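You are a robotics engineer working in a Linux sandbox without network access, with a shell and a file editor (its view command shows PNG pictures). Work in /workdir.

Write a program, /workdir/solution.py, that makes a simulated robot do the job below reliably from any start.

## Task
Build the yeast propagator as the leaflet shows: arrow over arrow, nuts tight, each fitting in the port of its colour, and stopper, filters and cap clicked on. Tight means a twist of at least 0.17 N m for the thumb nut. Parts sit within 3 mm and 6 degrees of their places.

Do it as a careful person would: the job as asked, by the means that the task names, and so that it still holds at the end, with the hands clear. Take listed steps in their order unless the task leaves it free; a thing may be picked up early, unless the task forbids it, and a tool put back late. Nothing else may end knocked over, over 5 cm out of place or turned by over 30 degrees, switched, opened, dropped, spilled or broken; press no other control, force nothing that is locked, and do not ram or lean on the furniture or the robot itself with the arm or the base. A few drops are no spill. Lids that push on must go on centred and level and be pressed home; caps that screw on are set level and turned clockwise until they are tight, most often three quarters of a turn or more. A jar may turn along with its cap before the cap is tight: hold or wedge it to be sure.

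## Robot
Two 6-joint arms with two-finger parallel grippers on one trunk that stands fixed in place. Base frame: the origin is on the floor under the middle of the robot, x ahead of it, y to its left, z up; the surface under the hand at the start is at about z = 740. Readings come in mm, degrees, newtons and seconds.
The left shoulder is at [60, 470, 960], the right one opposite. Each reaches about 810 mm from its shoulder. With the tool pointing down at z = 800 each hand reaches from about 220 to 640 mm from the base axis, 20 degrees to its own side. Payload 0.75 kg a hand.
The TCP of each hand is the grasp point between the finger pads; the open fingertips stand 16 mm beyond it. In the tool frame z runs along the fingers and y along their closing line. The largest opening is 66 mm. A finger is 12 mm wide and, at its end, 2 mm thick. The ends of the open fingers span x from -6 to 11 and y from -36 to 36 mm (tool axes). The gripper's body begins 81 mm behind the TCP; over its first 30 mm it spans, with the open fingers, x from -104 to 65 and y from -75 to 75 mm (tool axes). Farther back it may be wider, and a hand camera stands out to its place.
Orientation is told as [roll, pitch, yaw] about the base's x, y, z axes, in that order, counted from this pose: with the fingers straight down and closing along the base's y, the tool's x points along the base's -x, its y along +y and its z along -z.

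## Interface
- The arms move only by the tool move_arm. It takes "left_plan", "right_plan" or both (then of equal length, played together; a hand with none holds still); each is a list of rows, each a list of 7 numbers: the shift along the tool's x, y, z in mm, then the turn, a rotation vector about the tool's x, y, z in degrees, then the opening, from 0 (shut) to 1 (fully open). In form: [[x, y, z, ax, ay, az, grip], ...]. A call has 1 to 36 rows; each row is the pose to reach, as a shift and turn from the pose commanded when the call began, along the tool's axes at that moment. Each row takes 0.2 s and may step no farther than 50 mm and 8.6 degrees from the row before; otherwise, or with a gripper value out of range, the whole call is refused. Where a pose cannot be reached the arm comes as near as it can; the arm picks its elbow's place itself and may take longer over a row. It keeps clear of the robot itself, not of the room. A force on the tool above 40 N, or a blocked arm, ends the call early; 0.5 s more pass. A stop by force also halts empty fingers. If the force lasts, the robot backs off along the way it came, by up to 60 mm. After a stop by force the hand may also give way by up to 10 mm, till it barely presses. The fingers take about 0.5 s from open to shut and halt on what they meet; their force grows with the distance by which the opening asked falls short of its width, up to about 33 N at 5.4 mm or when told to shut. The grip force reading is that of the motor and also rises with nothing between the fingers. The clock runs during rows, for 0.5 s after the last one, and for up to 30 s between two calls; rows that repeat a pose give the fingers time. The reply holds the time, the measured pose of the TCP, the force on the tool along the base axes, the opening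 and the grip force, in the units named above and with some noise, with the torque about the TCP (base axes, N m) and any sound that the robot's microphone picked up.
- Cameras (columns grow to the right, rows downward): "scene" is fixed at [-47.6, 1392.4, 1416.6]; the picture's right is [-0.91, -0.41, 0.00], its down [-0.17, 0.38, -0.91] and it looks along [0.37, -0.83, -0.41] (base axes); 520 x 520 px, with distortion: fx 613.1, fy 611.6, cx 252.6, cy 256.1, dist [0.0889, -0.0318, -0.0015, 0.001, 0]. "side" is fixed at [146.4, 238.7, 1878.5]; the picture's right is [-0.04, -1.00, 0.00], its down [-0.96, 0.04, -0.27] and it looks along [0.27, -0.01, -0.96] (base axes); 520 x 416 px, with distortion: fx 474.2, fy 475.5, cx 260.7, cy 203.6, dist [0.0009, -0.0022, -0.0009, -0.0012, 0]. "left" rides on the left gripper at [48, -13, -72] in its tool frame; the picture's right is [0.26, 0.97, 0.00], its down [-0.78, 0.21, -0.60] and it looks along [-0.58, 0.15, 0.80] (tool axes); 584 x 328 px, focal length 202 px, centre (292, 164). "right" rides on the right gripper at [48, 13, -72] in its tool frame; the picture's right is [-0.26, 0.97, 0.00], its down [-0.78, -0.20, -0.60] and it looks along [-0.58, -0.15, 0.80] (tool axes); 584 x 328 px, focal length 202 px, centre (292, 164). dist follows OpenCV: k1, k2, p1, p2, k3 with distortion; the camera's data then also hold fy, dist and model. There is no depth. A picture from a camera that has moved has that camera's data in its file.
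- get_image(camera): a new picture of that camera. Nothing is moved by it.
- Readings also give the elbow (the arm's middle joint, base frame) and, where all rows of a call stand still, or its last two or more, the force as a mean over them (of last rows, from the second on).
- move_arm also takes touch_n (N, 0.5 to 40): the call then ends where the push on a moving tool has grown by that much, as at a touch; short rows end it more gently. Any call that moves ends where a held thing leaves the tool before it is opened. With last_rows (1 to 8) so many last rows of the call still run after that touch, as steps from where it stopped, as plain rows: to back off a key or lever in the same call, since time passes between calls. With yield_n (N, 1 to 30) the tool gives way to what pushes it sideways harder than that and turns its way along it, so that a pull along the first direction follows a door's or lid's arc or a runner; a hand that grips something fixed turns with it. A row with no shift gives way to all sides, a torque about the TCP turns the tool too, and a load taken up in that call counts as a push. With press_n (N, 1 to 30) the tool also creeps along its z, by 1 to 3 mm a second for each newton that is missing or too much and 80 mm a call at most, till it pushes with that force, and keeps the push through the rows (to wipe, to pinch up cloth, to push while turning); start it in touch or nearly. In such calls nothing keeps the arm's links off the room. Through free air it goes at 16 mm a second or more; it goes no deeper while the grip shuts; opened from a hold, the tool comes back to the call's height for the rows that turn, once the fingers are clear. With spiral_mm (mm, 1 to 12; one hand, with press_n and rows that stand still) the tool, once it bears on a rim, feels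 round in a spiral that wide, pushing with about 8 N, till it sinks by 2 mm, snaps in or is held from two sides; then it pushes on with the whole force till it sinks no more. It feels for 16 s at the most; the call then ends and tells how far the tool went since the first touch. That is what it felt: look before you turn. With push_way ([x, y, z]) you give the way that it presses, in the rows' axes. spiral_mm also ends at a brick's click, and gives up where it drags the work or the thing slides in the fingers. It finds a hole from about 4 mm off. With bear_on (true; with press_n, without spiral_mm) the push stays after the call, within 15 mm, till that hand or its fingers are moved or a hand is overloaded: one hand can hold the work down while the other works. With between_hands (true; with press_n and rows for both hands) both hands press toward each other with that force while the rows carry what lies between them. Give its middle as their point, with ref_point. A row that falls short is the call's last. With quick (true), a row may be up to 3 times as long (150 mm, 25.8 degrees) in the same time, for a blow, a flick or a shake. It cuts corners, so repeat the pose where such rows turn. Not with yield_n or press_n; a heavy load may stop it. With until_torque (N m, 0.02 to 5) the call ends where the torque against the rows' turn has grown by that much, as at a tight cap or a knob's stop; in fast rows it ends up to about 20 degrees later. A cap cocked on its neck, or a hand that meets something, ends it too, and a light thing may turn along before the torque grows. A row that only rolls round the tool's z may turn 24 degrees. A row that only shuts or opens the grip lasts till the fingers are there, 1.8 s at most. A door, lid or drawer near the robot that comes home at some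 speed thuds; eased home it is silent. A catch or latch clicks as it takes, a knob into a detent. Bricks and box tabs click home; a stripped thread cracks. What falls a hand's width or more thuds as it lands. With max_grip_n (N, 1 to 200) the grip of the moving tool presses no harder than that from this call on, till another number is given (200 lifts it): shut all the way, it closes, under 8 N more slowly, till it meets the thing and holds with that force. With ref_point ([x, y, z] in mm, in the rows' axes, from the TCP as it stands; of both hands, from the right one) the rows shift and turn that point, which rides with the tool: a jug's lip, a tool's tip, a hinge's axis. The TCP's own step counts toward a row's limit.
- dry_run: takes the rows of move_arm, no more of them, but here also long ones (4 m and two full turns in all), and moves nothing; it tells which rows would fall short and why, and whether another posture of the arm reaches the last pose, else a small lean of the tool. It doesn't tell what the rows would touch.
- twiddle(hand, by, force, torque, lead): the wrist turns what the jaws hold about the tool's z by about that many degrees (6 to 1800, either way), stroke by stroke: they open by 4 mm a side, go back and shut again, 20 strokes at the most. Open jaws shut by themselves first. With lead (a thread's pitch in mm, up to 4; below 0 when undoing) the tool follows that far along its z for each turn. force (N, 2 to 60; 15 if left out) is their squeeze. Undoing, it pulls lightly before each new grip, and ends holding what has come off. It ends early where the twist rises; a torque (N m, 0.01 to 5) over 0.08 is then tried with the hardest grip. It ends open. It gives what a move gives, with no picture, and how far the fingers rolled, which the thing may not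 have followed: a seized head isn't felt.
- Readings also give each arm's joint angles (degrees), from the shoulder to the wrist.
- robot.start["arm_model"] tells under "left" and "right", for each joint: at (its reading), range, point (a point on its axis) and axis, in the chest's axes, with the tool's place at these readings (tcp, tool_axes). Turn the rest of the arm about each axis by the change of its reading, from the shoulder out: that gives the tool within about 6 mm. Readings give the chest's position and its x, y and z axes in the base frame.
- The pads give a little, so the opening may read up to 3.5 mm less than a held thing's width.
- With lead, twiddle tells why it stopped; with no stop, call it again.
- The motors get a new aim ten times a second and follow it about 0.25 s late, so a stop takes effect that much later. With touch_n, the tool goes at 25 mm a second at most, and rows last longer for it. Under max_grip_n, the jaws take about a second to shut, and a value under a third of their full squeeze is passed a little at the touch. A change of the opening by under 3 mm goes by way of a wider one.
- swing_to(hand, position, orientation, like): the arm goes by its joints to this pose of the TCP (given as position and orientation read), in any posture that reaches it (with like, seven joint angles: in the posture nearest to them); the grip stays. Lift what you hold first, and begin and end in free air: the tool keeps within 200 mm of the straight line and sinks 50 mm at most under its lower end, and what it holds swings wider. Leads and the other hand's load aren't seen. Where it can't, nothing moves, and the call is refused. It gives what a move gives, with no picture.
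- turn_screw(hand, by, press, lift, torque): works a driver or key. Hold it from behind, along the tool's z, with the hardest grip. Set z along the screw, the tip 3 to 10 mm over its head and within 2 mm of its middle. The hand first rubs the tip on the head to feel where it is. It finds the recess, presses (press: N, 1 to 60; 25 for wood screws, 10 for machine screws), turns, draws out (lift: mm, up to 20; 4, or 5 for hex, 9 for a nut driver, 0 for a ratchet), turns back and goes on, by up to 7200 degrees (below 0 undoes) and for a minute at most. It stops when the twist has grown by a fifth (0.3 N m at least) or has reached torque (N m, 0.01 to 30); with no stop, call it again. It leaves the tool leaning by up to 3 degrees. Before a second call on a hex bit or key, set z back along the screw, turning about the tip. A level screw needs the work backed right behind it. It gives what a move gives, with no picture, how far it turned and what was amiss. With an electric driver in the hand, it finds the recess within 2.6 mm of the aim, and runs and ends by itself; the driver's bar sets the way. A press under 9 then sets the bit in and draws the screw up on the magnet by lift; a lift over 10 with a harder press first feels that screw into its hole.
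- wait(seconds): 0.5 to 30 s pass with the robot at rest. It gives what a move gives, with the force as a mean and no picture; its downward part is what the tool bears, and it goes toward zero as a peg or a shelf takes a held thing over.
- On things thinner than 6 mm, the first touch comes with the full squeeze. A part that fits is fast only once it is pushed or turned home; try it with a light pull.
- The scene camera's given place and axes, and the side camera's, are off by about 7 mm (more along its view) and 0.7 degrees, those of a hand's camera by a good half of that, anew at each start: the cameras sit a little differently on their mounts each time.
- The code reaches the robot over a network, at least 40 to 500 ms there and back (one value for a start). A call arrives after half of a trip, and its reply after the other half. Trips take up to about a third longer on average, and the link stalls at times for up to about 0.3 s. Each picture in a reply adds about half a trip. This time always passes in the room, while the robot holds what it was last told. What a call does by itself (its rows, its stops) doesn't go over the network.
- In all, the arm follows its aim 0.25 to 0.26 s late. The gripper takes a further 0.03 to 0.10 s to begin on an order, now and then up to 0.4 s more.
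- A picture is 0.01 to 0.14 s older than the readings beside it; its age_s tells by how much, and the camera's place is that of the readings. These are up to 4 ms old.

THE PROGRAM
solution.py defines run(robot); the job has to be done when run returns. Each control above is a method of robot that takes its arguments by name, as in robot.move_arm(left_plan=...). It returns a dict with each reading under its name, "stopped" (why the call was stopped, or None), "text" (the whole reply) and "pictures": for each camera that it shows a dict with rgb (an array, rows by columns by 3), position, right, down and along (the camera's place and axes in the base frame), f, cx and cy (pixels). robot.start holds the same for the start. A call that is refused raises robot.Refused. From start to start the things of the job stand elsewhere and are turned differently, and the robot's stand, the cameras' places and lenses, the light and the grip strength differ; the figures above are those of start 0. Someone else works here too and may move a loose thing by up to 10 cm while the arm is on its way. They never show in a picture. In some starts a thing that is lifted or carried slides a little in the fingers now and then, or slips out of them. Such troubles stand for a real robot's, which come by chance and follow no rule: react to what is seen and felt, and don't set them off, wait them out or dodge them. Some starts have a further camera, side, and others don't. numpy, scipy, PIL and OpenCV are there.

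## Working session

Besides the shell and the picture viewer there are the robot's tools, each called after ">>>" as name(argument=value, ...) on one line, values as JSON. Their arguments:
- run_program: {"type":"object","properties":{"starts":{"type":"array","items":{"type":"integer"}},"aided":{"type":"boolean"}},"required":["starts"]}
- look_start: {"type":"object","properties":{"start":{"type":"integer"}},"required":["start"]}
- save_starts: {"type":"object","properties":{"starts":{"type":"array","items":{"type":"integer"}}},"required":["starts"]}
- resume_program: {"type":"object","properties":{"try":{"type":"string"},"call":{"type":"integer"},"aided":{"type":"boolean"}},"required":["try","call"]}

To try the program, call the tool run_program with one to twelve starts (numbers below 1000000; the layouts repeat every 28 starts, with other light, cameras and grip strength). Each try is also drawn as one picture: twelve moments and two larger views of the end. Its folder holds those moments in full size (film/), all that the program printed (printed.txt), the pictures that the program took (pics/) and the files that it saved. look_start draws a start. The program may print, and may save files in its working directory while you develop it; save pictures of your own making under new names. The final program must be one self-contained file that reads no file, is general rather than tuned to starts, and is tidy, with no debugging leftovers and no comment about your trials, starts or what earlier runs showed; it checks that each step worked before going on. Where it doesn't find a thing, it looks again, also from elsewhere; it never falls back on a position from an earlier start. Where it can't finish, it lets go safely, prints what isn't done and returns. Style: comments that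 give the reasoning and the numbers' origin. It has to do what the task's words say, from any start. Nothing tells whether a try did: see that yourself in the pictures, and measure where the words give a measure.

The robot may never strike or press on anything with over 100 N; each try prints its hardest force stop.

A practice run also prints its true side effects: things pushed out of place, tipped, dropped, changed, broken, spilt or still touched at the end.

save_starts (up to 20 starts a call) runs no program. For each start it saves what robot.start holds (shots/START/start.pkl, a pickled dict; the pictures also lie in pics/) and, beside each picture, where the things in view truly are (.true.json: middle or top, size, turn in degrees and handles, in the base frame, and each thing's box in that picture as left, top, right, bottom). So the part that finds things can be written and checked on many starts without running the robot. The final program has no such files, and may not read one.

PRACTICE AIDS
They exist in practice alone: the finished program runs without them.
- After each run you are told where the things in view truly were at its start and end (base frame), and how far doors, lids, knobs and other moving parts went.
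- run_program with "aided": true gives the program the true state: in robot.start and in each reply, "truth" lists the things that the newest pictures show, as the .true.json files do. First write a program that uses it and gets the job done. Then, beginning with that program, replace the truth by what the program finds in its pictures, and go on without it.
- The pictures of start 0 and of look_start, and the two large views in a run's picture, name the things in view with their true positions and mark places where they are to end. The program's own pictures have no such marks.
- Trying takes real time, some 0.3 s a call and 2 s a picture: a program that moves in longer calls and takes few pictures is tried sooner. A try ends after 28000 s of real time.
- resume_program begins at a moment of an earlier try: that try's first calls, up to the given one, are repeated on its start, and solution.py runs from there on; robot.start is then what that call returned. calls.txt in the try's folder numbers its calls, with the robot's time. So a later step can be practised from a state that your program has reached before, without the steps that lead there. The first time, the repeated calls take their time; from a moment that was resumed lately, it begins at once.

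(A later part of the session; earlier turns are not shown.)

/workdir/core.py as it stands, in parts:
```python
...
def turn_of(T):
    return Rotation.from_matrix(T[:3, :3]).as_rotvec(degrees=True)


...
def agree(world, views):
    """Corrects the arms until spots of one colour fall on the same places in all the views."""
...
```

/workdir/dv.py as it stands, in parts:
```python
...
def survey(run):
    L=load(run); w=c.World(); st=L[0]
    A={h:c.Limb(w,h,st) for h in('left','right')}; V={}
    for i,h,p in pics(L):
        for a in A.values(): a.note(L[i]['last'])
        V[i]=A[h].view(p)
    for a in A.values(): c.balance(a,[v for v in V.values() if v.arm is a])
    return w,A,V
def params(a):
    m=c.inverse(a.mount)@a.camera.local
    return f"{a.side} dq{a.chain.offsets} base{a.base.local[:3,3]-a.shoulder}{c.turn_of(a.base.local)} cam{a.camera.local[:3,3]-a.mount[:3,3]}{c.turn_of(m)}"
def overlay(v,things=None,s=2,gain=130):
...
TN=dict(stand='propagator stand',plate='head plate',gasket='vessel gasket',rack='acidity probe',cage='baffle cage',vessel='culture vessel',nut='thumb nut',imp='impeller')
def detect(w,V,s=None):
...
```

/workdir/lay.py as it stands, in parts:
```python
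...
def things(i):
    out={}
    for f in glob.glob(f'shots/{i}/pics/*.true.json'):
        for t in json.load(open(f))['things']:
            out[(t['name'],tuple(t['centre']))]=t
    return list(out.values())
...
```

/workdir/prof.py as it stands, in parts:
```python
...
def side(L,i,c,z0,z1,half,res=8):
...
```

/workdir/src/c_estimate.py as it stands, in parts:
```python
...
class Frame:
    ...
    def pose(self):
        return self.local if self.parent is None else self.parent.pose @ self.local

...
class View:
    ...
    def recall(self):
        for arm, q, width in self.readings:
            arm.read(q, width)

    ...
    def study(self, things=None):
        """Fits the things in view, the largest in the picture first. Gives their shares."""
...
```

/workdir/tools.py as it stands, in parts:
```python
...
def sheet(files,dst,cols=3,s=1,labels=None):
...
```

```bash
cd /workdir && cat src/e_find.py dv.py tools.py lay.py base.py build.py
```

```text
# ---------------------------------------------------------------------------- colours

TABLE_COLOUR = np.array([0.945, 1.095, 0.96])    # relative to grey
TABLE_AREA = np.array([[250, -420], [760, 830]])    # x and y between which parts are looked for
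HUES = dict(red=(-15, 8), gasket=(4, 18), orange=(15, 32), yellow=(39, 60), green=(115, 165),
            blue=(200, 235), purple=(250, 290))


def balance(arm, views):
    """Sets a camera's colour gains from the table, which fills most of the work area."""
    colours = []
    ground = np.mgrid[270:660:10, -300:700:10, TABLE:TABLE + 1].reshape(3, -1).T
    for view in views:
        view.recall()
        pixels = view.pixels(ground, arm.camera.pose)
        columns, rows = pixels[view.shows(pixels)].astype(int).T
        colours.append(view.rgb[rows, columns].astype(float))
    colours = np.vstack(colours)
    colours = colours[colours.mean(1) > 0.55 * np.percentile(colours.mean(1), 85)]     # not the fingers
    tint = colours / colours.mean(1, keepdims=True)
    table = norm(tint - np.median(tint, 0), axis=1) < 0.04
    arm.gains = TABLE_COLOUR / np.median(colours[table], 0)


def paints(view):
    """How much each pixel has of each colour, from 0 to 1."""
    image = view.balanced(0.8)
    hue, saturation, value = cv2.split(cv2.cvtColor(image, cv2.COLOR_RGB2HSV))
    vivid = ((saturation - 0.3) / 0.2).clip(0, 1) * (value > 0.25)
    out = {name: vivid * (abs(wrap(hue - (a + b) / 2)) < (b - a) / 2) for name, (a, b) in HUES.items()}
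    light = image.mean(-1)
    greenness = (image[..., 1] - (image[..., 0] + image[..., 2]) / 2) / (light + 0.01)
    out['black'] = ((0.55 - light) / 0.2).clip(0, 1) * (1 - vivid)
    out['grey'] = ((0.12 - greenness) / 0.1).clip(0, 1) * (1 - vivid) * (1 - out['black'])
    out['white'] = out['grey'] * ((light - 1.0) / 0.2).clip(0, 1)
    out['clear'] = ((0.145 - greenness) / 0.03).clip(-1, 1) * (greenness > 0.06) * (1 - vivid)
    return out


# ---------------------------------------------------------------------------- first calibration

def spots(view):
    """Small coloured patches that lie whole in the picture: colour and ray in the camera's axes."""
    found, colours = [], paints(view)
    fingers = cv2.morphologyEx((colours['black'] > 0.5).astype(np.uint8), cv2.MORPH_OPEN, np.ones((25, 25)))
    fingers = cv2.dilate(fingers, np.ones((7, 7)))
    for colour in ('red', 'orange', 'yellow', 'green', 'blue', 'purple'):
        mask = (colours[colour] > 0.5).astype(np.uint8)
        for contour in cv2.findContours(mask, cv2.RETR_EXTERNAL, cv2.CHAIN_APPROX_NONE)[0]:
            rim, moments = contour[:, 0], cv2.moments(cv2.convexHull(contour))
            if (20 < moments['m00'] < 1500 and cv2.contourArea(contour) > 0.7 * moments['m00']
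                    and view.shows(rim, 1).all() and not fingers[rim[:, 1], rim[:, 0]].any()):
                centre = np.array([moments['m10'], moments['m01']]) / moments['m00']
                found.append((colour, np.append((centre - view.centre) / view.f, 1)))
    return found


def agree(world, views):
    """Corrects the arms until spots of one colour fall on the same places in all the views."""
    seen = [(view, spots(view)) for view in views]
    level = TABLE + 15      # the mean height of ports, arrows and small parts

    def pairs():
        places, slopes, colours, owners = [], [], [], []
        for number, (view, found) in enumerate(seen):
            view.recall()
            camera = view.arm.camera.pose
            effect = view.arm.camera.effect(camera[:3, 3])
            effect[:, view.arm.tool.rows] = 0
            for colour, ray in found:
                ray = camera[:3, :3] @ ray
                reach = ray * (level - camera[2, 3]) / min(ray[2], -1e-3)
                place = camera[:3, 3] + reach
                if norm(reach) < 520 and 230 < place[0] < 640 and -420 < place[1] < 760:
                    shift = effect[3:] + np.cross(effect[:3].T, reach).T * RAD
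                    places.append(place[:2])
                    slopes.append(shift[:2] - np.outer(ray[:2] / ray[2], shift[2]))
                    colours.append(colour)
                    owners.append((number, world.arms.index(view.arm)))
        places, slopes, colours, owners = map(np.array, (places, slopes, colours, owners))
        if len(places) < 12:
            raise Trouble('the survey shows too few parts')
        i, j = np.nonzero((colours[:, None] == colours) & (owners[:, :1] < owners[:, 0]))
        near = norm(places[i] - places[j], axis=1) < 160
        i, j = i[near], j[near]
        return places[i] - places[j], slopes[i] - slopes[j], owners[i, 1], owners[j, 1]

    def apply(step):
        for frame, part in zip(world.frames, step.reshape(-1, 6)):
            frame.nudge(part)

    sigma = np.sqrt(np.diag(world.cov))
    total = np.zeros(len(sigma))
    gaps, slopes, first, second = pairs()
    for number, arm in enumerate(world.arms):
        # The wrist's offsets are large enough to pair the wrong spots, so they are tried out first.
        own = (first == number) & (second == number)
        tries = np.zeros((len(sigma), 9 ** 3))
        tries[arm.chain.rows][3:] = np.mgrid[-10:11:2.5, -10:11:2.5, -10:11:2.5].reshape(3, -1)
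        misses = ((gaps[own, :, None] + slopes[own] @ tries) ** 2).sum(1)
        total += tries[:, np.exp(-misses / (2 * 12 ** 2)).sum(0).argmax()]
    apply(total)
    for radius in (20, 16, 13, 10, 8, 6, 5, 4, 4):
        gaps, slopes, _, _ = pairs()
        weights = np.exp(-(gaps ** 2).sum(1) / (2 * radius ** 2)) / (2 * radius ** 2)
        information = np.einsum('p,pai,paj->ij', weights, slopes, slopes) + np.diag(sigma ** -2)
        step = -np.linalg.solve(information, np.einsum('p,pai,pa->i', weights, slopes, gaps) + total / sigma ** 2)
        total += step
        apply(step)
    world.cov = np.linalg.inv(information)
    return gaps


# ---------------------------------------------------------------------------- finding parts

def ring(colour, height, inner, outer, weight=1.0, at=(0, 0)):
    return colour, height, inner, outer, weight, np.array(at[:2], float)


def patch(colour, height, radius):
    """A patch of a colour with none of it around."""
    return [ring(colour, height, 0, radius - 2), ring(colour, height, radius + 5, radius + 12, -1)]


# What an upright part looks like in slices at its own heights. Rings off the axis tell its yaw.
LOOKS = {
    STAND: patch('blue', 34, 100) + [ring('orange', 34, 0, 5, 0.5, at=(-82, 0))],
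    PLATE: [ring('grey', 6, 58, 94), ring('grey', 6, 100, 110, -1), ring('orange', 6, 0, 5, 0.5, at=(-82, 0))],
    GASKET: [ring('gasket', 10, 58, 68)],
    CAGE: [ring('grey', 3, 53, 59, 1.3), ring('grey', 3, 64, 72, -0.7), ring('grey', 3, 25, 47, -0.6)]
          + [ring('grey', 3, 0, 3, 0.03, at=polar(r, a)) for r in (25, 40) for a in (0, 90, 180, 270)],
    VESSEL: [ring('clear', z, a, b, w) for z in (2, 50, 103) for a, b, w in ((45, 63, 0.22), (70, 85, -0.22))],
    NUT: patch('orange', 18, 12),
    EXHAUST_FILTER: patch('purple', 17, 20),
    CAP: patch('yellow', 12, 8),
    STOPPER: patch('black', 19, 9),
    IMPELLER: [ring('grey', 8, 9, 22, 1.4), ring('grey', 8, 29, 36, -1.4), ring('grey', 28, 5, 8, 0.4)],
    AIR_FILTER: [ring('white', 21, 0, 13), ring('grey', 21, 21, 28, -1)],
}
HEADS = {'acidity probe': ('red', 123), 'oxygen probe': ('blue', 123), 'temperature probe': ('green', 123),
         'sample pipe': ('yellow', 119), 'condenser': ('purple', 155)}     # colour and height in the rack


class Plan:
    """Views laid over each other on level planes: what truly lies in a plane falls together."""
    CELL = 2.0

    def __init__(self, views):
        self.xs, self.ys = (np.arange(a, b, self.CELL) for a, b in zip(*TABLE_AREA + [[-110], [110]]))
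        self.grid = np.stack(np.meshgrid(self.xs, self.ys, indexing='ij'), -1)
        self.views, self.slices = [], {}
        for view in views:
            view.recall()
            camera = view.arm.camera.pose
            pixels = np.mgrid[1.5:view.limits[1]:4, 1.5:view.limits[0]:4][::-1].transpose(1, 2, 0)
            rays = np.dstack([(pixels - view.centre) / view.f, np.ones(pixels.shape[:2])]) @ camera[:3, :3].T
            rays /= norm(rays, axis=2, keepdims=True)
            free = view.unhidden(camera[:3, 3] + 130 * rays.reshape(-1, 3), camera[:3, 3], things=[])
            # Steep and near looks count most: they see the finest and are the least often hidden.
            worth = (free.reshape(rays.shape[:2]) * (-rays[..., 2]).clip(0) ** 3).astype(np.float32)
            worth = cv2.resize(cv2.erode(worth, np.ones((3, 3))), view.rgb.shape[1::-1])
            self.views.append((view, inverse(camera), worth * (250 / (camera[2, 3] - TABLE)) ** 2, paints(view)))

    def slice(self, colour, height):
        """The mean share of a colour over the plane at a height above the table."""
        if (colour, height) not in self.slices:
            total, count = 0, 0.1
            cells = np.array([[0, self.CELL, self.xs[0]], [self.CELL, 0, self.ys[0]], [0, 0, TABLE + height], [0, 0, 1]])
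            for view, back, worth, colours in self.views:
                lens = np.array([[view.f, 0, view.centre[0]], [0, view.f, view.centre[1]], [0, 0, 1]])
                warped = cv2.warpPerspective(np.dstack([colours[colour] * worth, worth]).astype(np.float32),
                                             lens @ back[:3] @ cells, self.grid.shape[1::-1],
                                             flags=cv2.INTER_LINEAR | cv2.WARP_INVERSE_MAP)
                warped *= (self.grid @ back[2, :2] + back[2, 2] * (TABLE + height) + back[2, 3] > 0)[..., None]
                total, count = total + warped[..., 0], count + warped[..., 1]
            self.slices[colour, height] = total / count
        return self.slices[colour, height]

    def response(self, colour, height, inner, outer, weight):
        steps = np.arange(-(outer // self.CELL), outer // self.CELL + 1) * self.CELL
        radii = np.hypot(steps[:, None], steps)
        kernel = ((radii >= inner) & (radii <= outer)).astype(np.float32)
        return cv2.filter2D(self.slice(colour, height), -1, kernel * weight / kernel.sum())

    def best(self, looks, allowed):
        """The best score and pose for a part's looks among the allowed cells."""
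        centred = sum(self.response(*r[:5]) for r in looks if not r[5].any())
        centred = np.where(allowed & ((self.grid > TABLE_AREA[0]) & (self.grid < TABLE_AREA[1])).all(-1), centred, -9)
        aside = [(self.response(*r[:5]), r[5]) for r in looks if r[5].any()]
        yaws, found = np.arange(-180, 180), []
        for _ in range(4):
            cell = np.unravel_index(centred.argmax(), centred.shape)
            scores = np.full(len(yaws), centred[cell])
            for response, at in aside:
                i, j = np.rint(cell + polar(norm(at), yaws + bearing(at))[:, :2] / self.CELL).astype(int).T
                scores += response[i.clip(0, len(self.xs) - 1), j.clip(0, len(self.ys) - 1)]
            found.append((scores.max(), pose((*self.grid[cell], TABLE), Z * yaws[scores.argmax()])))
            centred[norm(self.grid - self.grid[cell], axis=-1) < 15] = -9
        return max(found, key=lambda f: f[0])

    def free(self, shape, things):
        """The cells where a shape would not stand in one of the things."""
        allowed = np.ones(self.grid.shape[:2], bool)
        radius = footprint(shape) if shape is not RACK else 10
        for thing in things:
            T = thing.pose
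            local = (self.grid - T[:2, 3]) @ T[:2, :2]
            if thing.shape is RACK:
                allowed &= (abs(local - (115, 0)) > np.array([140, 25]) + radius - 8).any(-1)
            elif T[2, 3] < TABLE + 20:
                allowed &= norm(self.grid - thing.middle[:2], axis=-1) > footprint(thing.shape) + radius - 8
        return allowed


def footprint(shape):
    return norm(shape.skin[:, :2], axis=1).max()


def rack_looks(names):
    """The coloured heads that are still in the rack, seen from the first of them, and its slot."""
    slots = [k for k, name in enumerate(SLOTS) if name in names and name in HEADS]
    return [ring(*HEADS[SLOTS[k]], 0, 6, 1 / len(slots), at=((k - slots[0]) * SLOT_PITCH, 0))
            for k in slots], slots[0]
import core as c, numpy as np, time
from tools import *
import lay
np.set_printoptions(precision=2,suppress=True,linewidth=200)
def survey(run):
    L=load(run); w=c.World(); st=L[0]
    A={h:c.Limb(w,h,st) for h in('left','right')}; V={}
    for i,h,p in pics(L):
        for a in A.values(): a.note(L[i]['last'])
        V[i]=A[h].view(p)
    for a in A.values(): c.balance(a,[v for v in V.values() if v.arm is a])
    return w,A,V
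def params(a):
    m=c.inverse(a.mount)@a.camera.local
    return f"{a.side} dq{a.chain.offsets} base{a.base.local[:3,3]-a.shoulder}{c.turn_of(a.base.local)} cam{a.camera.local[:3,3]-a.mount[:3,3]}{c.turn_of(m)}"
def overlay(v,things=None,s=2,gain=130):
    v.recall(); im=(v.balanced(0.3)[...,::-1]*gain).clip(0,255).astype(np.uint8); im=cv2.resize(im,None,fx=s,fy=s,interpolation=cv2.INTER_CUBIC)
    for t in things or v.world.things:
        if len(t.shape.edges):
            u,n,m,k=v.edge_points(t,t.pose,v.arm.camera.pose)
            for p in u: cv2.circle(im,tuple(np.round(((p+.5)*s-.5)*16).astype(int)),10,(0,255,255),-1,cv2.LINE_AA,4)
    for sh,T in v.arm.gripper(v.arm.tool.pose,v.arm.width)[1:]:
        P=c.carry(T,sh.skin); P=P[c.carry(c.inverse(v.arm.camera.pose),P)[:,2]>10]
        for p in v.pixels(P,v.arm.camera.pose): 
            if abs(p).max()<2000: cv2.circle(im,tuple(np.round(((p+.5)*s-.5)*16).astype(int)),12,(0,0,255),-1,cv2.LINE_AA,4)
    return im
ORDER=[('stand',c.STAND),('plate',c.PLATE),('gasket',c.GASKET),('rack',c.RACK),('cage',c.CAGE),('vessel',c.VESSEL),('nut',c.NUT),('nut',c.NUT),('nut',c.NUT),('exf',c.EXHAUST_FILTER),('cap',c.CAP),('stopper',c.STOPPER),('airf',c.AIR_FILTER),('imp',c.IMPELLER),('imp',c.IMPELLER)]
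TN=dict(stand='propagator stand',plate='head plate',gasket='vessel gasket',rack='acidity probe',cage='baffle cage',vessel='culture vessel',nut='thumb nut',imp='impeller')
def detect(w,V,s=None):
    P=c.Plan(V); out=''
    for n,sh in ORDER:
        lk=c.rack_looks(c.SLOTS)[0] if sh is c.RACK else c.LOOKS[sh]
        fr=P.free(sh,w.things); sc,T=P.best(lk,fr)
        t=c.Thing(w,n,sh,None,T,c.spread(0,3 if sh in(c.STAND,c.PLATE,c.RACK,c.CAGE) else 0,4,0))
        if s is not None:
            s2=P.best(lk,P.free(sh,w.things))[0]
            e=min([np.hypot(*(T[:2,3]-x['centre'][:2])) for x in lay.things(s) if x['name']==TN.get(n)],default=0)
            out+=f' {n} {sc:.2f}/{s2:.2f}({e:.0f})'
        if sh is c.RACK:
            for k,(nm,f) in enumerate(zip(c.SLOTS,[c.PROBE]*3+[c.PIPE]*2+[c.CONDENSER])):
                c.Thing(w,nm,f,t,c.pose((46*k,0,{c.PROBE:13,c.PIPE:10,c.CONDENSER:86}[f])),c.spread(.2,0,.3,0))
    return out
import cv2, numpy as np, pickle, json, glob, os
def up(src,dst,box=None,s=3):
    im=cv2.imread(src) if isinstance(src,str) else src
    if box: im=im[box[1]:box[3],box[0]:box[2]]
    cv2.imwrite(dst,cv2.resize(im,None,fx=s,fy=s,interpolation=cv2.INTER_CUBIC))
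def sheet(files,dst,cols=3,s=1,labels=None):
    ims=[cv2.imread(f) if isinstance(f,str) else f for f in files]
    ims=[cv2.resize(i,None,fx=s,fy=s,interpolation=cv2.INTER_CUBIC if s>1 else cv2.INTER_AREA) for i in ims]
    h=max(i.shape[0] for i in ims); w=max(i.shape[1] for i in ims)
    rows=(len(ims)+cols-1)//cols
    out=np.zeros((rows*h,cols*w,3),np.uint8)
    for k,i in enumerate(ims):
        r,c=divmod(k,cols); out[r*h:r*h+i.shape[0],c*w:c*w+i.shape[1]]=i
        lab=labels[k] if labels else (os.path.basename(files[k]) if isinstance(files[k],str) else str(k))
        cv2.putText(out,str(lab),(c*w+3,r*h+14),0,0.5,(0,255,255),1)
    cv2.imwrite(dst,out)
def load(run):
    return pickle.load(open((glob.glob(f'runs/{run}/log.pkl') or glob.glob(f'runs/{run}*/log.pkl'))[0],'rb'))
def pics(log,cam=None):
    return [(i,c,p) for i,d in enumerate(log) for c,p in d['pictures'].items() if cam in(None,c) and i>0]
def bgr(p): return np.ascontiguousarray(p['rgb'][...,::-1])
def plot(series,dst,w=620,h=300,cols=3):
    ims=[]
    for name,xs,yss in series:
        im=np.full((h,w,3),255,np.uint8); xs=np.asarray(xs,float); yss=np.atleast_2d(np.asarray(yss,float))
        x0,x1,y0,y1=xs.min(),xs.max(),yss.min(),yss.max(); y1+=1e-9
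        for ys,col in zip(yss,[(200,0,0),(0,0,220),(0,150,0),(0,0,0),(200,0,200),(0,160,200)]):
            P=np.stack([40+(xs-x0)/(x1-x0)*(w-50),h-20-(ys-y0)/(y1-y0)*(h-45)],-1).astype(np.int32)
            cv2.polylines(im,[P],False,col,1,cv2.LINE_AA)
            for p in P: cv2.circle(im,tuple(map(int,p)),2,col,-1)
        if y0<0<y1: y=int(h-20+y0/(y1-y0)*(h-45)); cv2.line(im,(40,y),(w,y),(170,170,170))
        cv2.putText(im,f'{name} x {x0:.2f}..{x1:.2f} y {y0:.2f}..{y1:.2f}',(40,14),0,.5,(0,0,0)); ims.append(im)
    sheet(ims,dst,cols,1,['']*len(ims))
import json,glob,pickle,numpy as np
def things(i):
    out={}
    for f in glob.glob(f'shots/{i}/pics/*.true.json'):
        for t in json.load(open(f))['things']:
            out[(t['name'],tuple(t['centre']))]=t
    return list(out.values())
if __name__=='__main__':
  for i in range(28):
    T=things(i); d=pickle.load(open(f'shots/{i}/start.pkl','rb'))
    s=f"{i:2d} {'side' if 'side' in d['pictures'] else '    '} "
    for n in ['propagator stand','culture vessel','baffle cage','vessel gasket','head plate','acidity probe','exhaust condenser','impeller','thumb nut']:
        s+=n.split()[-1][:4]+':'+' '.join(f"({t['centre'][0]:.0f},{t['centre'][1]:.0f},{t['yaw']:.0f})" for t in T if t['name']==n)+' '
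    print(s, 'z',T[0]['foot_top_z'][0], set(t['name'] for t in T)-set(t['name'] for t in things(0)))
  for i in range(28):
    d=pickle.load(open(f'shots/{i}/start.pkl','rb'))
    p=d['pictures']
    print(i,d['left_position'],d['right_position'],p['scene']['position'],p['scene']['rgb'].shape,p['scene']['f'],p['left']['f'],p['right']['f'],p['left']['rgb'].shape,'dist' in p['left'], p['side']['position'] if 'side' in p else None)
import numpy as np, pickle, time, cv2
from scipy.spatial.transform import Rotation as Ro
R0=np.diag([-1.,1,-1])
def rpy(r,p,y): return Ro.from_euler('xyz',[r,p,y],degrees=True).as_matrix()@R0
def torpy(R): return Ro.from_matrix(R@R0).as_euler('xyz',degrees=True)
def rv(v): return Ro.from_rotvec(v,degrees=True).as_matrix()
def lg(R): return Ro.from_matrix(R).as_rotvec(degrees=True)
def Rz(d): c,s=np.cos(np.radians(d)),np.sin(np.radians(d)); return np.array([[c,-s,0],[s,c,0],[0,0,1.]])
def Ry(d): c,s=np.cos(np.radians(d)),np.sin(np.radians(d)); return np.array([[c,0,s],[0,1.,0],[-s,0,c]])
SH={'left':np.array([60,470,960.]),'right':np.array([60,-470,960.])}
SG={'left':np.array([-1,1,1,-1,1,-1.]),'right':np.ones(6)}
def fk(h,q,full=False):
    A1=Rz(q[0]); A2=A1@Ry(q[1]); e=SH[h]+A2@[59.55,0,300]; A3=A2@Ry(q[2]); w=e+A3[:,2]*300
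    A4=A3@Rz(q[3]); A5=A4@Ry(q[4]); A6=A5@Rz(q[5]); p=w+A6[:,2]*199.8
    if full: return p,A6,np.array([A1[:,2],A2[:,1],A3[:,1],A4[:,2],A5[:,1],A6[:,2]]),np.array([SH[h],SH[h],e,w,w,w])
    return p,A6
def jac(h,q):
    p,R,ax,pt=fk(h,q,True); return np.vstack([np.cross(ax,p-pt).T,ax.T])
def ik(h,p,R):
    w=np.asarray(p)-199.8*R[:,2]-SH[h]; a1=np.degrees(np.arctan2(w[1],w[0])); r=np.hypot(w[0],w[1]); d=np.hypot(r,w[2])
    L=np.hypot(59.55,300); b=np.degrees(np.arctan2(59.55,300))
    c=(d*d-L*L-9e4)/(600*L)
    if c>1: return None
    g=np.arccos(c); q3=np.degrees(g)+b
    q2=np.degrees(np.arctan2(r,w[2])-np.arctan2(300*np.sin(g),L+300*np.cos(g)))-b
    M=(Rz(a1)@Ry(q2+q3)).T@R
    q5=np.degrees(np.arccos(np.clip(M[2,2],-1,1))); q4=np.degrees(np.arctan2(M[1,2],M[0,2])); q6=np.degrees(np.arctan2(M[2,1],-M[2,0]))
    if abs(q4)>90: q5=-q5; q4-=180*np.sign(q4); q6-=180*np.sign(q6)
    return np.array([a1,q2,q3,q4,q5,q6])
def qread(o,h): return np.delete(np.array(o[h+'_joint angles']),2)*SG[h]
def aim(h,t,tilt=0,spin=0,daz=0):
    d=np.asarray(t)-SH[h]; az=np.degrees(np.arctan2(d[1],d[0]))
    return Rz(az+daz)@Ry(-tilt)@R0@Rz(-spin)
class Bot:
    def __init__(s,robot):
        s.r=robot; s.last=robot.start; s.log=[]
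        s.cmd={h:[np.array(s.last[h+'_position'],float),rpy(0,0,0),1.0] for h in('left','right')}
        s.keep('start',{},robot.start)
    def keep(s,name,kw,o):
        d={k:v for k,v in o.items() if k!='pictures'}
        d['name']=name; d['kw']=kw; d['cmd']={h:[np.array(x) for x in c] for h,c in s.cmd.items()}
        d['pictures']={c:dict(p) for c,p in o.get('pictures',{}).items()} if name in('get_image','start') else {}
        d['last']={k:v for k,v in s.last.items() if k not in('pictures','truth')}
        s.log.append(d)
    def call(s,name,**kw):
        t=time.time(); o=getattr(s.r,name)(**kw); dt=time.time()-t
        if 'left_position' in o: s.last=o
        s.keep(name,kw,o); s.dt=dt
        return o
    def pose(s,h): return np.array(s.last[h+'_position'],float),rpy(*s.last[h+'_orientation'])
    def rep(s,h,o,w):
        p,R,g=s.cmd[h]; pm,Rm=s.pose(h); qc=ik(h,p,R)
        print(len(s.log)-1,h,w,p.round(1),'err',(pm-p).round(1),lg(Rm@R.T).round(1),'dq',None if qc is None else (qread(o,h)-qc).round(1),'F',o[h+'_wrist_force'],o[h+'_wrist_torque'],'w',o[h+'_grip_width'],o[h+'_grasp_force'],o['stopped'],'dt %.1f'%s.dt,'t',o['t'])
    def swing(s,h,p,R):
        q=ik(h,p,R); s.cmd[h][:2]=[np.array(p,float),R]
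        o=s.call('swing_to',hand=h,position=[float(x) for x in p],orientation=[float(x) for x in torpy(R)],like=[float(x) for x in np.insert(q*SG[h],2,0)])
        s.rep(h,o,'swing'); return o
    def go(s,h,p,R=None,g=None,step=35,hold=1,**kw):
        p0,Ra,g0=s.cmd[h]; p=np.array(p,float); R=Ra if R is None else R; g=g0 if g is None else g
        d=Ra.T@(p-p0); w=lg(Ra.T@R)
        n=int(max(1,np.ceil(np.linalg.norm(d)/step),np.ceil(np.linalg.norm(w)/8)))
        rows=[list(d*k/n)+list(w*k/n)+[g] for k in range(1,n+1)]
        rows+= [rows[-1]]*hold
        s.cmd[h]=[p,R,g]
        o=s.call('move_arm',**{h+'_plan':[[float(x) for x in r] for r in rows]},**kw)
        s.rep(h,o,'go')
        return o
    def img(s,c):
        o=s.call('get_image',camera=c); print('img',c,len(s.log)-1,'dt %.1f'%s.dt); return o
    def save(s,f='log.pkl'): pickle.dump(s.log,open(f,'wb'))
    def view(s,h,t,dist,tilt=0,spin=0,daz=0,g=None,off=(0,0)):
        R=aim(h,t,tilt,spin,daz); p=np.array(t,float)-R@[off[0],off[1],dist]
        if ik(h,p,R) is None: print('unreachable',t,dist,tilt); return
        s.go(h,p,R,g); s.img(h)
import glob,sys
def source(): return ''.join(open(f).read() for f in sorted(glob.glob('/workdir/src/[a-z]_*.py')))
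if __name__=='__main__':
    open('/workdir/core.py','w').write(source())
```

```bash
cd /workdir && ls runs runs/008_start0 runs/008_start0/pics v | head -150; cat solution.py | tail -30; cat shots/0/pics/000_side.true.json | head -c 5000
```

```text
runs:
002_start1
004_start0
005_start0
006_start0
007_start0
008_start0
008_start1
008_start10
008_start12
008_start2
008_start22
008_start23
008_start24
008_start26
008_start3
008_start7
008_start8

runs/008_start0:
calls.txt
film
film.png
log.pkl
pics
printed.txt
solution.py

runs/008_start0/pics:
000_left.json
000_left.png
000_right.json
000_right.png
000_scene.json
000_scene.png
000_side.json
000_side.png
004_left.json
004_left.png
007_left.json
007_left.png
009_left.json
009_left.png
012_left.json
012_left.png
014_left.json
014_left.png
017_left.json
017_left.png
019_left.json
019_left.png
022_left.json
022_left.png
024_left.json
024_left.png
027_left.json
027_left.png
029_right.json
029_right.png
031_right.json
031_right.png
034_right.json
034_right.png
037_right.json
037_right.png
039_right.json
039_right.png
041_right.json
041_right.png
044_right.json
044_right.png
047_right.json
047_right.png
049_right.json
049_right.png
052_right.json
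052_right.png

v:
a.png
b.png
c.png
s0.png
s1.png
    def go(s,h,p,R=None,g=None,step=35,hold=1,**kw):
        p0,Ra,g0=s.cmd[h]; p=np.array(p,float); R=Ra if R is None else R; g=g0 if g is None else g
        d=Ra.T@(p-p0); w=lg(Ra.T@R)
        n=int(max(1,np.ceil(np.linalg.norm(d)/step),np.ceil(np.linalg.norm(w)/8)))
        rows=[list(d*k/n)+list(w*k/n)+[g] for k in range(1,n+1)]
        rows+= [rows[-1]]*hold
        s.cmd[h]=[p,R,g]
        o=s.call('move_arm',**{h+'_plan':[[float(x) for x in r] for r in rows]},**kw)
        s.rep(h,o,'go')
        return o
    def img(s,c):
        o=s.call('get_image',camera=c); print('img',c,len(s.log)-1,'dt %.1f'%s.dt); return o
    def save(s,f='log.pkl'): pickle.dump(s.log,open(f,'wb'))
    def view(s,h,t,dist,tilt=0,spin=0,daz=0,g=None,off=(0,0)):
        R=aim(h,t,tilt,spin,daz); p=np.array(t,float)-R@[off[0],off[1],dist]
        if ik(h,p,R) is None: print('unreachable',t,dist,tilt); return
        s.go(h,p,R,g); s.img(h)
SUR={'left':[(330,300,1020,0,0,20,1),(340,560,1000,0,0,0,1),(440,480,980,10,75,0,1),(460,420,980,10,-75,0,.5),(560,500,980,30,0,0,.5),(520,260,980,30,0,-50,.15),(440,300,990,30,0,50,.15),(450,60,990,30,0,0,1),(330,120,980,0,-40,0,1),(280,350,1120,-10,0,0,1)],
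'right':[(330,-150,1020,0,0,-40,1),(300,-300,1000,0,0,0,1),(400,-150,980,10,75,0,1),(400,-150,980,10,-75,0,.5),(540,-250,990,30,0,0,.5),(560,-60,1000,45,0,0,.15),(440,-100,990,30,0,50,.15),(440,-200,990,30,0,-50,1),(380,80,1000,35,0,0,1),(260,-200,1120,-10,0,0,1)]}
def run(robot):
    import os
    print(os.getcwd(),os.path.exists('/workdir/base.py'),time.time(),os.cpu_count())
    b=Bot(robot)
    b.swing('right',[300,-300,1050],rpy(0,0,0))
    b.swing('left',[330,300,1050],rpy(0,0,0))
    for h in SUR:
        for x,y,z,t,s,d,g in SUR[h]:
            b.go(h,[x,y,z],aim(h,[x,y,z],t,s,d),g,step=48); b.img(h)
    print(time.time())
    b.save()
{"time_s": 0.0, "things": [{"name": "propagator stand", "centre": [506.0, 259.0, 821.0], "size": [200.0, 200.0, 161.0], "yaw": -90.0, "tilt": 0, "foot_top_z": [740.0, 901.0], "box": [207, 131, 289, 224]}, {"name": "culture vessel", "centre": [353.0, 445.0, 792.0], "size": [138.0, 138.0, 105.0], "yaw": -90.0, "tilt": 0, "foot_top_z": [740.0, 845.0], "box": [134, 214, 201, 279]}, {"name": "baffle cage", "centre": [323.0, 101.0, 782.0], "size": [120.0, 120.0, 85.0], "yaw": -88.0, "tilt": 0, "foot_top_z": [740.0, 825.0], "box": [292, 232, 342, 283]}, {"name": "impeller", "centre": [338.0, -29.0, 754.0], "size": [50.0, 44.0, 28.0], "yaw": -86.0, "tilt": 0, "foot_top_z": [740.0, 768.0], "box": [359, 240, 381, 259]}, {"name": "impeller", "centre": [332.0, -107.0, 754.0], "size": [50.0, 44.0, 28.0], "yaw": -102.0, "tilt": 0, "foot_top_z": [740.0, 768.0], "box": [392, 241, 414, 260]}, {"name": "vessel gasket", "centre": [344.0, 644.0, 746.0], "size": [138.0, 138.0, 12.0], "yaw": -73.0, "tilt": 0, "foot_top_z": [740.0, 752.0], "box": [62, 231, 120, 288]}, {"name": "head plate", "centre": [559.0, 513.0, 754.0], "size": [192.0, 192.0, 28.0], "yaw":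 -85.0, "tilt": 0, "foot_top_z": [740.0, 768.0], "box": [110, 138, 186, 210]}, {"name": "acidity probe", "centre": [573.0, 93.0, 820.0], "size": [18.0, 18.0, 135.0], "yaw": -77.0, "tilt": 0, "foot_top_z": [753.0, 888.0], "box": [311, 135, 322, 161]}, {"name": "oxygen probe", "centre": [584.0, 48.0, 820.0], "size": [18.0, 18.0, 135.0], "yaw": -77.0, "tilt": 0, "foot_top_z": [753.0, 888.0], "box": [328, 130, 341, 157]}, {"name": "temperature probe", "centre": [594.0, 3.0, 820.0], "size": [18.0, 18.0, 135.0], "yaw": -77.0, "tilt": 0, "foot_top_z": [753.0, 888.0], "box": [345, 125, 361, 152]}, {"name": "air pipe", "centre": [604.0, -42.0, 815.0], "size": [18.0, 18.0, 131.0], "yaw": -77.0, "tilt": 0, "foot_top_z": [750.0, 881.0], "box": [363, 122, 379, 147]}, {"name": "sample pipe", "centre": [615.0, -87.0, 815.0], "size": [18.0, 18.0, 131.0], "yaw": -77.0, "tilt": 0, "foot_top_z": [750.0, 881.0], "box": [380, 117, 398, 142]}, {"name": "exhaust condenser", "centre": [625.0, -131.0, 867.0], "size": [26.0, 26.0, 83.0], "yaw": -77.0, "tilt": 0, "foot_top_z": [826.0, 909.0], "box": [404, 106, 421, 125]}, {"name": "thumb nut", "centre": [422.0, 12.0, 752.0], "size": [25.0, 25.0, 24.0], "yaw": 7.0, "tilt": 0, "foot_top_z": [740.0, 764.0], "box": [345, 210, 357, 222]}, {"name": "thumb nut", "centre": [422.0, -76.0, 752.0], "size": [25.0, 25.0, 24.0], "yaw": -9.0, "tilt": 0, "foot_top_z": [740.0, 764.0], "box": [380, 208, 393, 219]}, {"name": "thumb nut", "centre": [501.0, -220.0, 752.0], "size": [25.0, 25.0, 24.0], "yaw": 8.0, "tilt": 0, "foot_top_z": [740.0, 764.0], "box": [434, 175, 447, 186]}]}
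```

View /workdir/start0/pics/000_side.png

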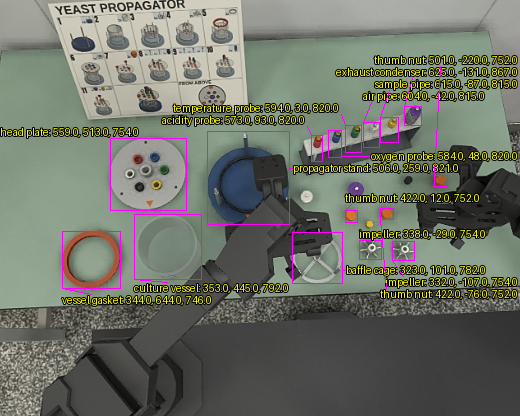

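View /workdir/start0/pics/000_scene.png

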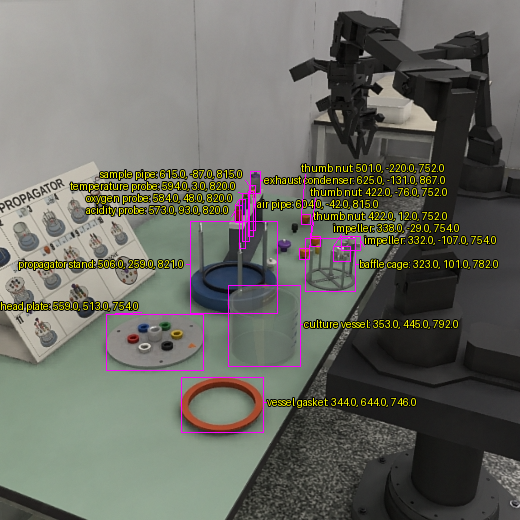

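```bash
cd /workdir && python build.py && cat > t2.py <<'EOF'
import sys,time
from dv import *
s=int(sys.argv[1])
w,A,V=survey(f'008_start{s}')
t=time.time(); c.agree(w,list(V.values())); print('agree',time.time()-t)
for a in A.values(): print(params(a))
t=time.time(); print(detect(w,list(V.values()))); print('detect',time.time()-t)
for sweep in range(2):
    t=time.time()
    for i,v in V.items():
        v.recall(); r=v.study()
        print(i,v.arm.side[0],' '.join(f'{k.name[:5]}:{x:.2f}' for k,x in r.items() if x is not None))
    print('sweep',time.time()-t)
    for a in A.values(): print(params(a))
for t in w.things:
    e=min([(np.hypot(*(t.pose[:2,3]-x['centre'][:2])),t.pose[:2,3]-x['centre'][:2]) for x in lay.things(s) if x['name']==TN.get(t.name,t.name)],default=(0,0),key=lambda a:a[0])
    print(t.name,t.pose[:3,3],c.turn_of(t.pose),e[1])
ks=list(V)
sheet([overlay(V[k],s=1.6) for k in ks[:6]],'v/a.png',2,1,ks[:6])
sheet([overlay(V[k],s=1.6) for k in ks[10:16]],'v/b.png',2,1,ks[10:16])
EOF
python t2.py 0
```

```text
agree 0.5241737365722656
left dq[ 0.64  0.24 -0.25 -1.94 -0.81 -4.  ] base[-1.18  0.71  2.34][0.02 0.   0.01] cam[ 2.12  1.04 -1.59][ 0.27  0.04 -0.03]
right dq[-1.85  0.45 -0.35  6.82 -0.99  2.16] base[ 1.18 -0.71 -0.7 ][-0.    0.01 -0.02] cam[-2.56 -0.97  1.37][-0.13 -0.03  0.  ]

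detect 4.483017444610596
4 l stand:0.88 vesse:0.72 cage:0.86 plate:0.94
6 l stand:0.72 vesse:0.64 plate:0.90 gaske:0.96
8 l vesse:0.67 plate:0.95 gaske:0.85
10 l stand:0.81 vesse:0.55 plate:0.95 acidi:0.81
12 l plate:0.97
14 l stand:0.94 airf:0.41 exf:0.70 nut:0.90
16 l stand:0.91 vesse:0.50 plate:0.95 gaske:0.88
18 l stand:0.90 acidi:0.88 oxyge:0.80 tempe:0.89 air p:0.80 sampl:0.88 conde:0.81 exf:0.62 stopp:0.92
20 l stand:0.79 cage:0.90 acidi:0.81 oxyge:0.77 imp:0.99 imp:0.99 airf:0.74 nut:1.00 nut:0.96 cap:0.81
22 l stand:0.91 vesse:0.69
24 r cage:0.74 tempe:0.77 sampl:0.77 air p:0.75 conde:0.74 imp:0.93 imp:0.98 exf:0.40 nut:0.66 nut:0.70 stopp:0.64 cap:0.68
26 r conde:0.65 nut:0.75 nut:0.79
28 r stand:0.80 sampl:0.68 air p:0.65 tempe:0.82 cage:0.86 oxyge:0.72 conde:0.48 imp:0.77 imp:0.87 exf:0.38 nut:0.74 stopp:0.61 nut:0.85 cap:0.59
30 r tempe:0.81 oxyge:0.79 acidi:0.63 imp:0.86 exf:0.35 nut:0.76 nut:0.70 cap:0.20
32 r sampl:0.70 air p:0.64 tempe:0.79 oxyge:0.72 conde:0.62 acidi:0.58
34 r stand:0.94 sampl:0.73 air p:0.73 tempe:0.67 oxyge:0.64 acidi:0.59 conde:0.47
36 r stand:0.78 sampl:0.60 air p:0.56 tempe:0.69 oxyge:0.67 cage:0.85 acidi:0.89 exf:0.51 nut:0.78 airf:0.54
38 r sampl:0.78 tempe:0.55 air p:0.64 nut:0.76
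40 r stand:0.76 acidi:0.55 oxyge:0.57 tempe:0.57 air p:0.69 vesse:0.37 airf:0.57
42 r 
sweep 0.7611169815063477
left dq[ 0.37  0.53 -0.76 -1.94 -0.7  -4.22] base[-2.48  3.99  3.03][-0.3   0.03  0.  ] cam[ 1.35  1.04 -1.36][0.5  0.14 0.12]
right dq[-2.17  0.5  -0.5   6.65 -1.45  2.16] base[-5.82 -6.27  9.35][ 0.05  0.2  -0.02] cam[-2.31 -1.35  5.54][0.03 0.02 0.  ]
4 l stand:0.92 vesse:0.72 cage:0.85 plate:0.94
6 l stand:0.71 vesse:0.63 plate:0.91 gaske:0.97
8 l vesse:0.64 plate:0.95 gaske:0.84
10 l stand:0.93 vesse:0.56 plate:0.95 acidi:0.88
12 l plate:0.97
14 l stand:0.94 airf:0.69 exf:0.70 nut:0.91
16 l stand:0.90 vesse:0.47 plate:0.96 gaske:0.89
18 l stand:0.96 acidi:0.87 oxyge:0.78 tempe:0.85 air p:0.83 sampl:0.87 conde:0.79 exf:0.65 stopp:0.95
20 l stand:0.80 cage:0.91 acidi:0.79 oxyge:0.76 imp:0.99 imp:0.99 airf:0.76 nut:1.00 nut:0.96 cap:0.81
22 l stand:0.91 vesse:0.69
24 r stand:0.48 cage:0.75 tempe:0.77 sampl:0.79 air p:0.76 conde:0.69 imp:0.98 imp:0.98 exf:0.37 nut:0.66 nut:0.76 stopp:0.83 cap:0.77
26 r nut:0.75 nut:0.79
28 r stand:0.79 sampl:0.77 air p:0.66 tempe:0.83 cage:0.86 oxyge:0.73 conde:0.47 imp:0.85 imp:0.87 exf:0.40 nut:0.74 stopp:0.64 nut:0.85 cap:0.59
30 r tempe:0.79 air p:0.55 oxyge:0.77 acidi:0.63 imp:0.86 exf:0.31 nut:0.78 nut:0.75 cap:0.20
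32 r sampl:0.70 air p:0.64 tempe:0.73 oxyge:0.81 conde:0.55 acidi:0.70
34 r stand:0.94 sampl:0.90 tempe:0.74 air p:0.76 oxyge:0.71 acidi:0.62 conde:0.48
36 r stand:0.79 sampl:0.61 air p:0.56 tempe:0.70 oxyge:0.71 cage:0.85 acidi:0.91 exf:0.52 nut:0.78 airf:0.54
38 r sampl:0.78 tempe:0.57 air p:0.65 nut:0.76
40 r stand:0.77 acidi:0.52 oxyge:0.57 tempe:0.59 air p:0.71 vesse:0.38 airf:0.60
42 r 
sweep 0.7111971378326416
left dq[ 0.36  0.52 -0.75 -1.94 -0.7  -4.23] base[-2.36  4.13  2.99][-0.32  0.02  0.  ] cam[ 1.34  1.   -1.31][0.51 0.15 0.12]
right dq[-2.17  0.64 -0.61  6.62 -1.48  2.17] base[-6.21 -6.99 10.94][ 0.06  0.25 -0.02] cam[-2.28 -1.22  6.09][ 0.03  0.01 -0.02]
stand [509.76 258.53 740.  ] [ 0.    0.   -0.16] [ 3.76 -0.47]
plate [563.71 512.69 740.  ] [0.   0.   4.59] [ 4.71 -0.31]
gasket [348.77 644.77 740.  ] [  -0.   -0. -180.] [4.77 0.77]
rack [576.78  90.54 740.  ] [  0.     0.   -77.04] [ 3.78 -2.46]
acidity probe [576.76  90.89 753.  ] [ -0.11  -0.04 -77.04] [ 3.76 -2.11]
oxygen probe [587.05  46.02 753.  ] [ -0.1    0.   -77.04] [ 3.05 -1.98]
temperature probe [597.31   1.02 753.  ] [ -0.13  -0.06 -77.04] [ 3.31 -1.98]
air pipe [607.75 -43.81 750.  ] [ -0.07   0.09 -77.04] [ 3.75 -1.81]
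sample pipe [617.95 -89.07 750.  ] [ -0.15  -0.04 -77.04] [ 2.95 -2.07]
condenser [ 628.64 -134.23  826.  ] [ -0.27  -0.01 -77.04] 0
cage [325.64 100.12 740.  ] [  -0.     -0.   -132.65] [ 2.64 -0.88]
vessel [357.03 445.65 740.  ] [  -0.   -0. -180.] [4.03 0.65]
nut [424.59 -78.53 740.  ] [  -0.   -0. -180.] [ 2.59 -2.53]
nut [ 503.69 -222.86  740.  ] [  -0.   -0. -180.] [ 2.69 -2.86]
nut [424.2   9.8 740. ] [  -0.   -0. -180.] [ 2.2 -2.2]
exf [488.8   -9.82 740.  ] [  -0.   -0. -180.] 0
cap [402.07 -34.3  740.  ] [  -0.   -0. -180.] 0
stopper [ 507.45 -141.86  740.  ] [  -0.   -0. -180.] 0
airf [476.96 115.02 740.  ] [  -0.   -0. -180.] 0
imp [340.68 -30.85 740.  ] [  -0.   -0. -180.] [ 2.68 -1.85]
imp [ 333.31 -109.06  740.  ] [  -0.   -0. -180.] [ 1.31 -2.06]
```

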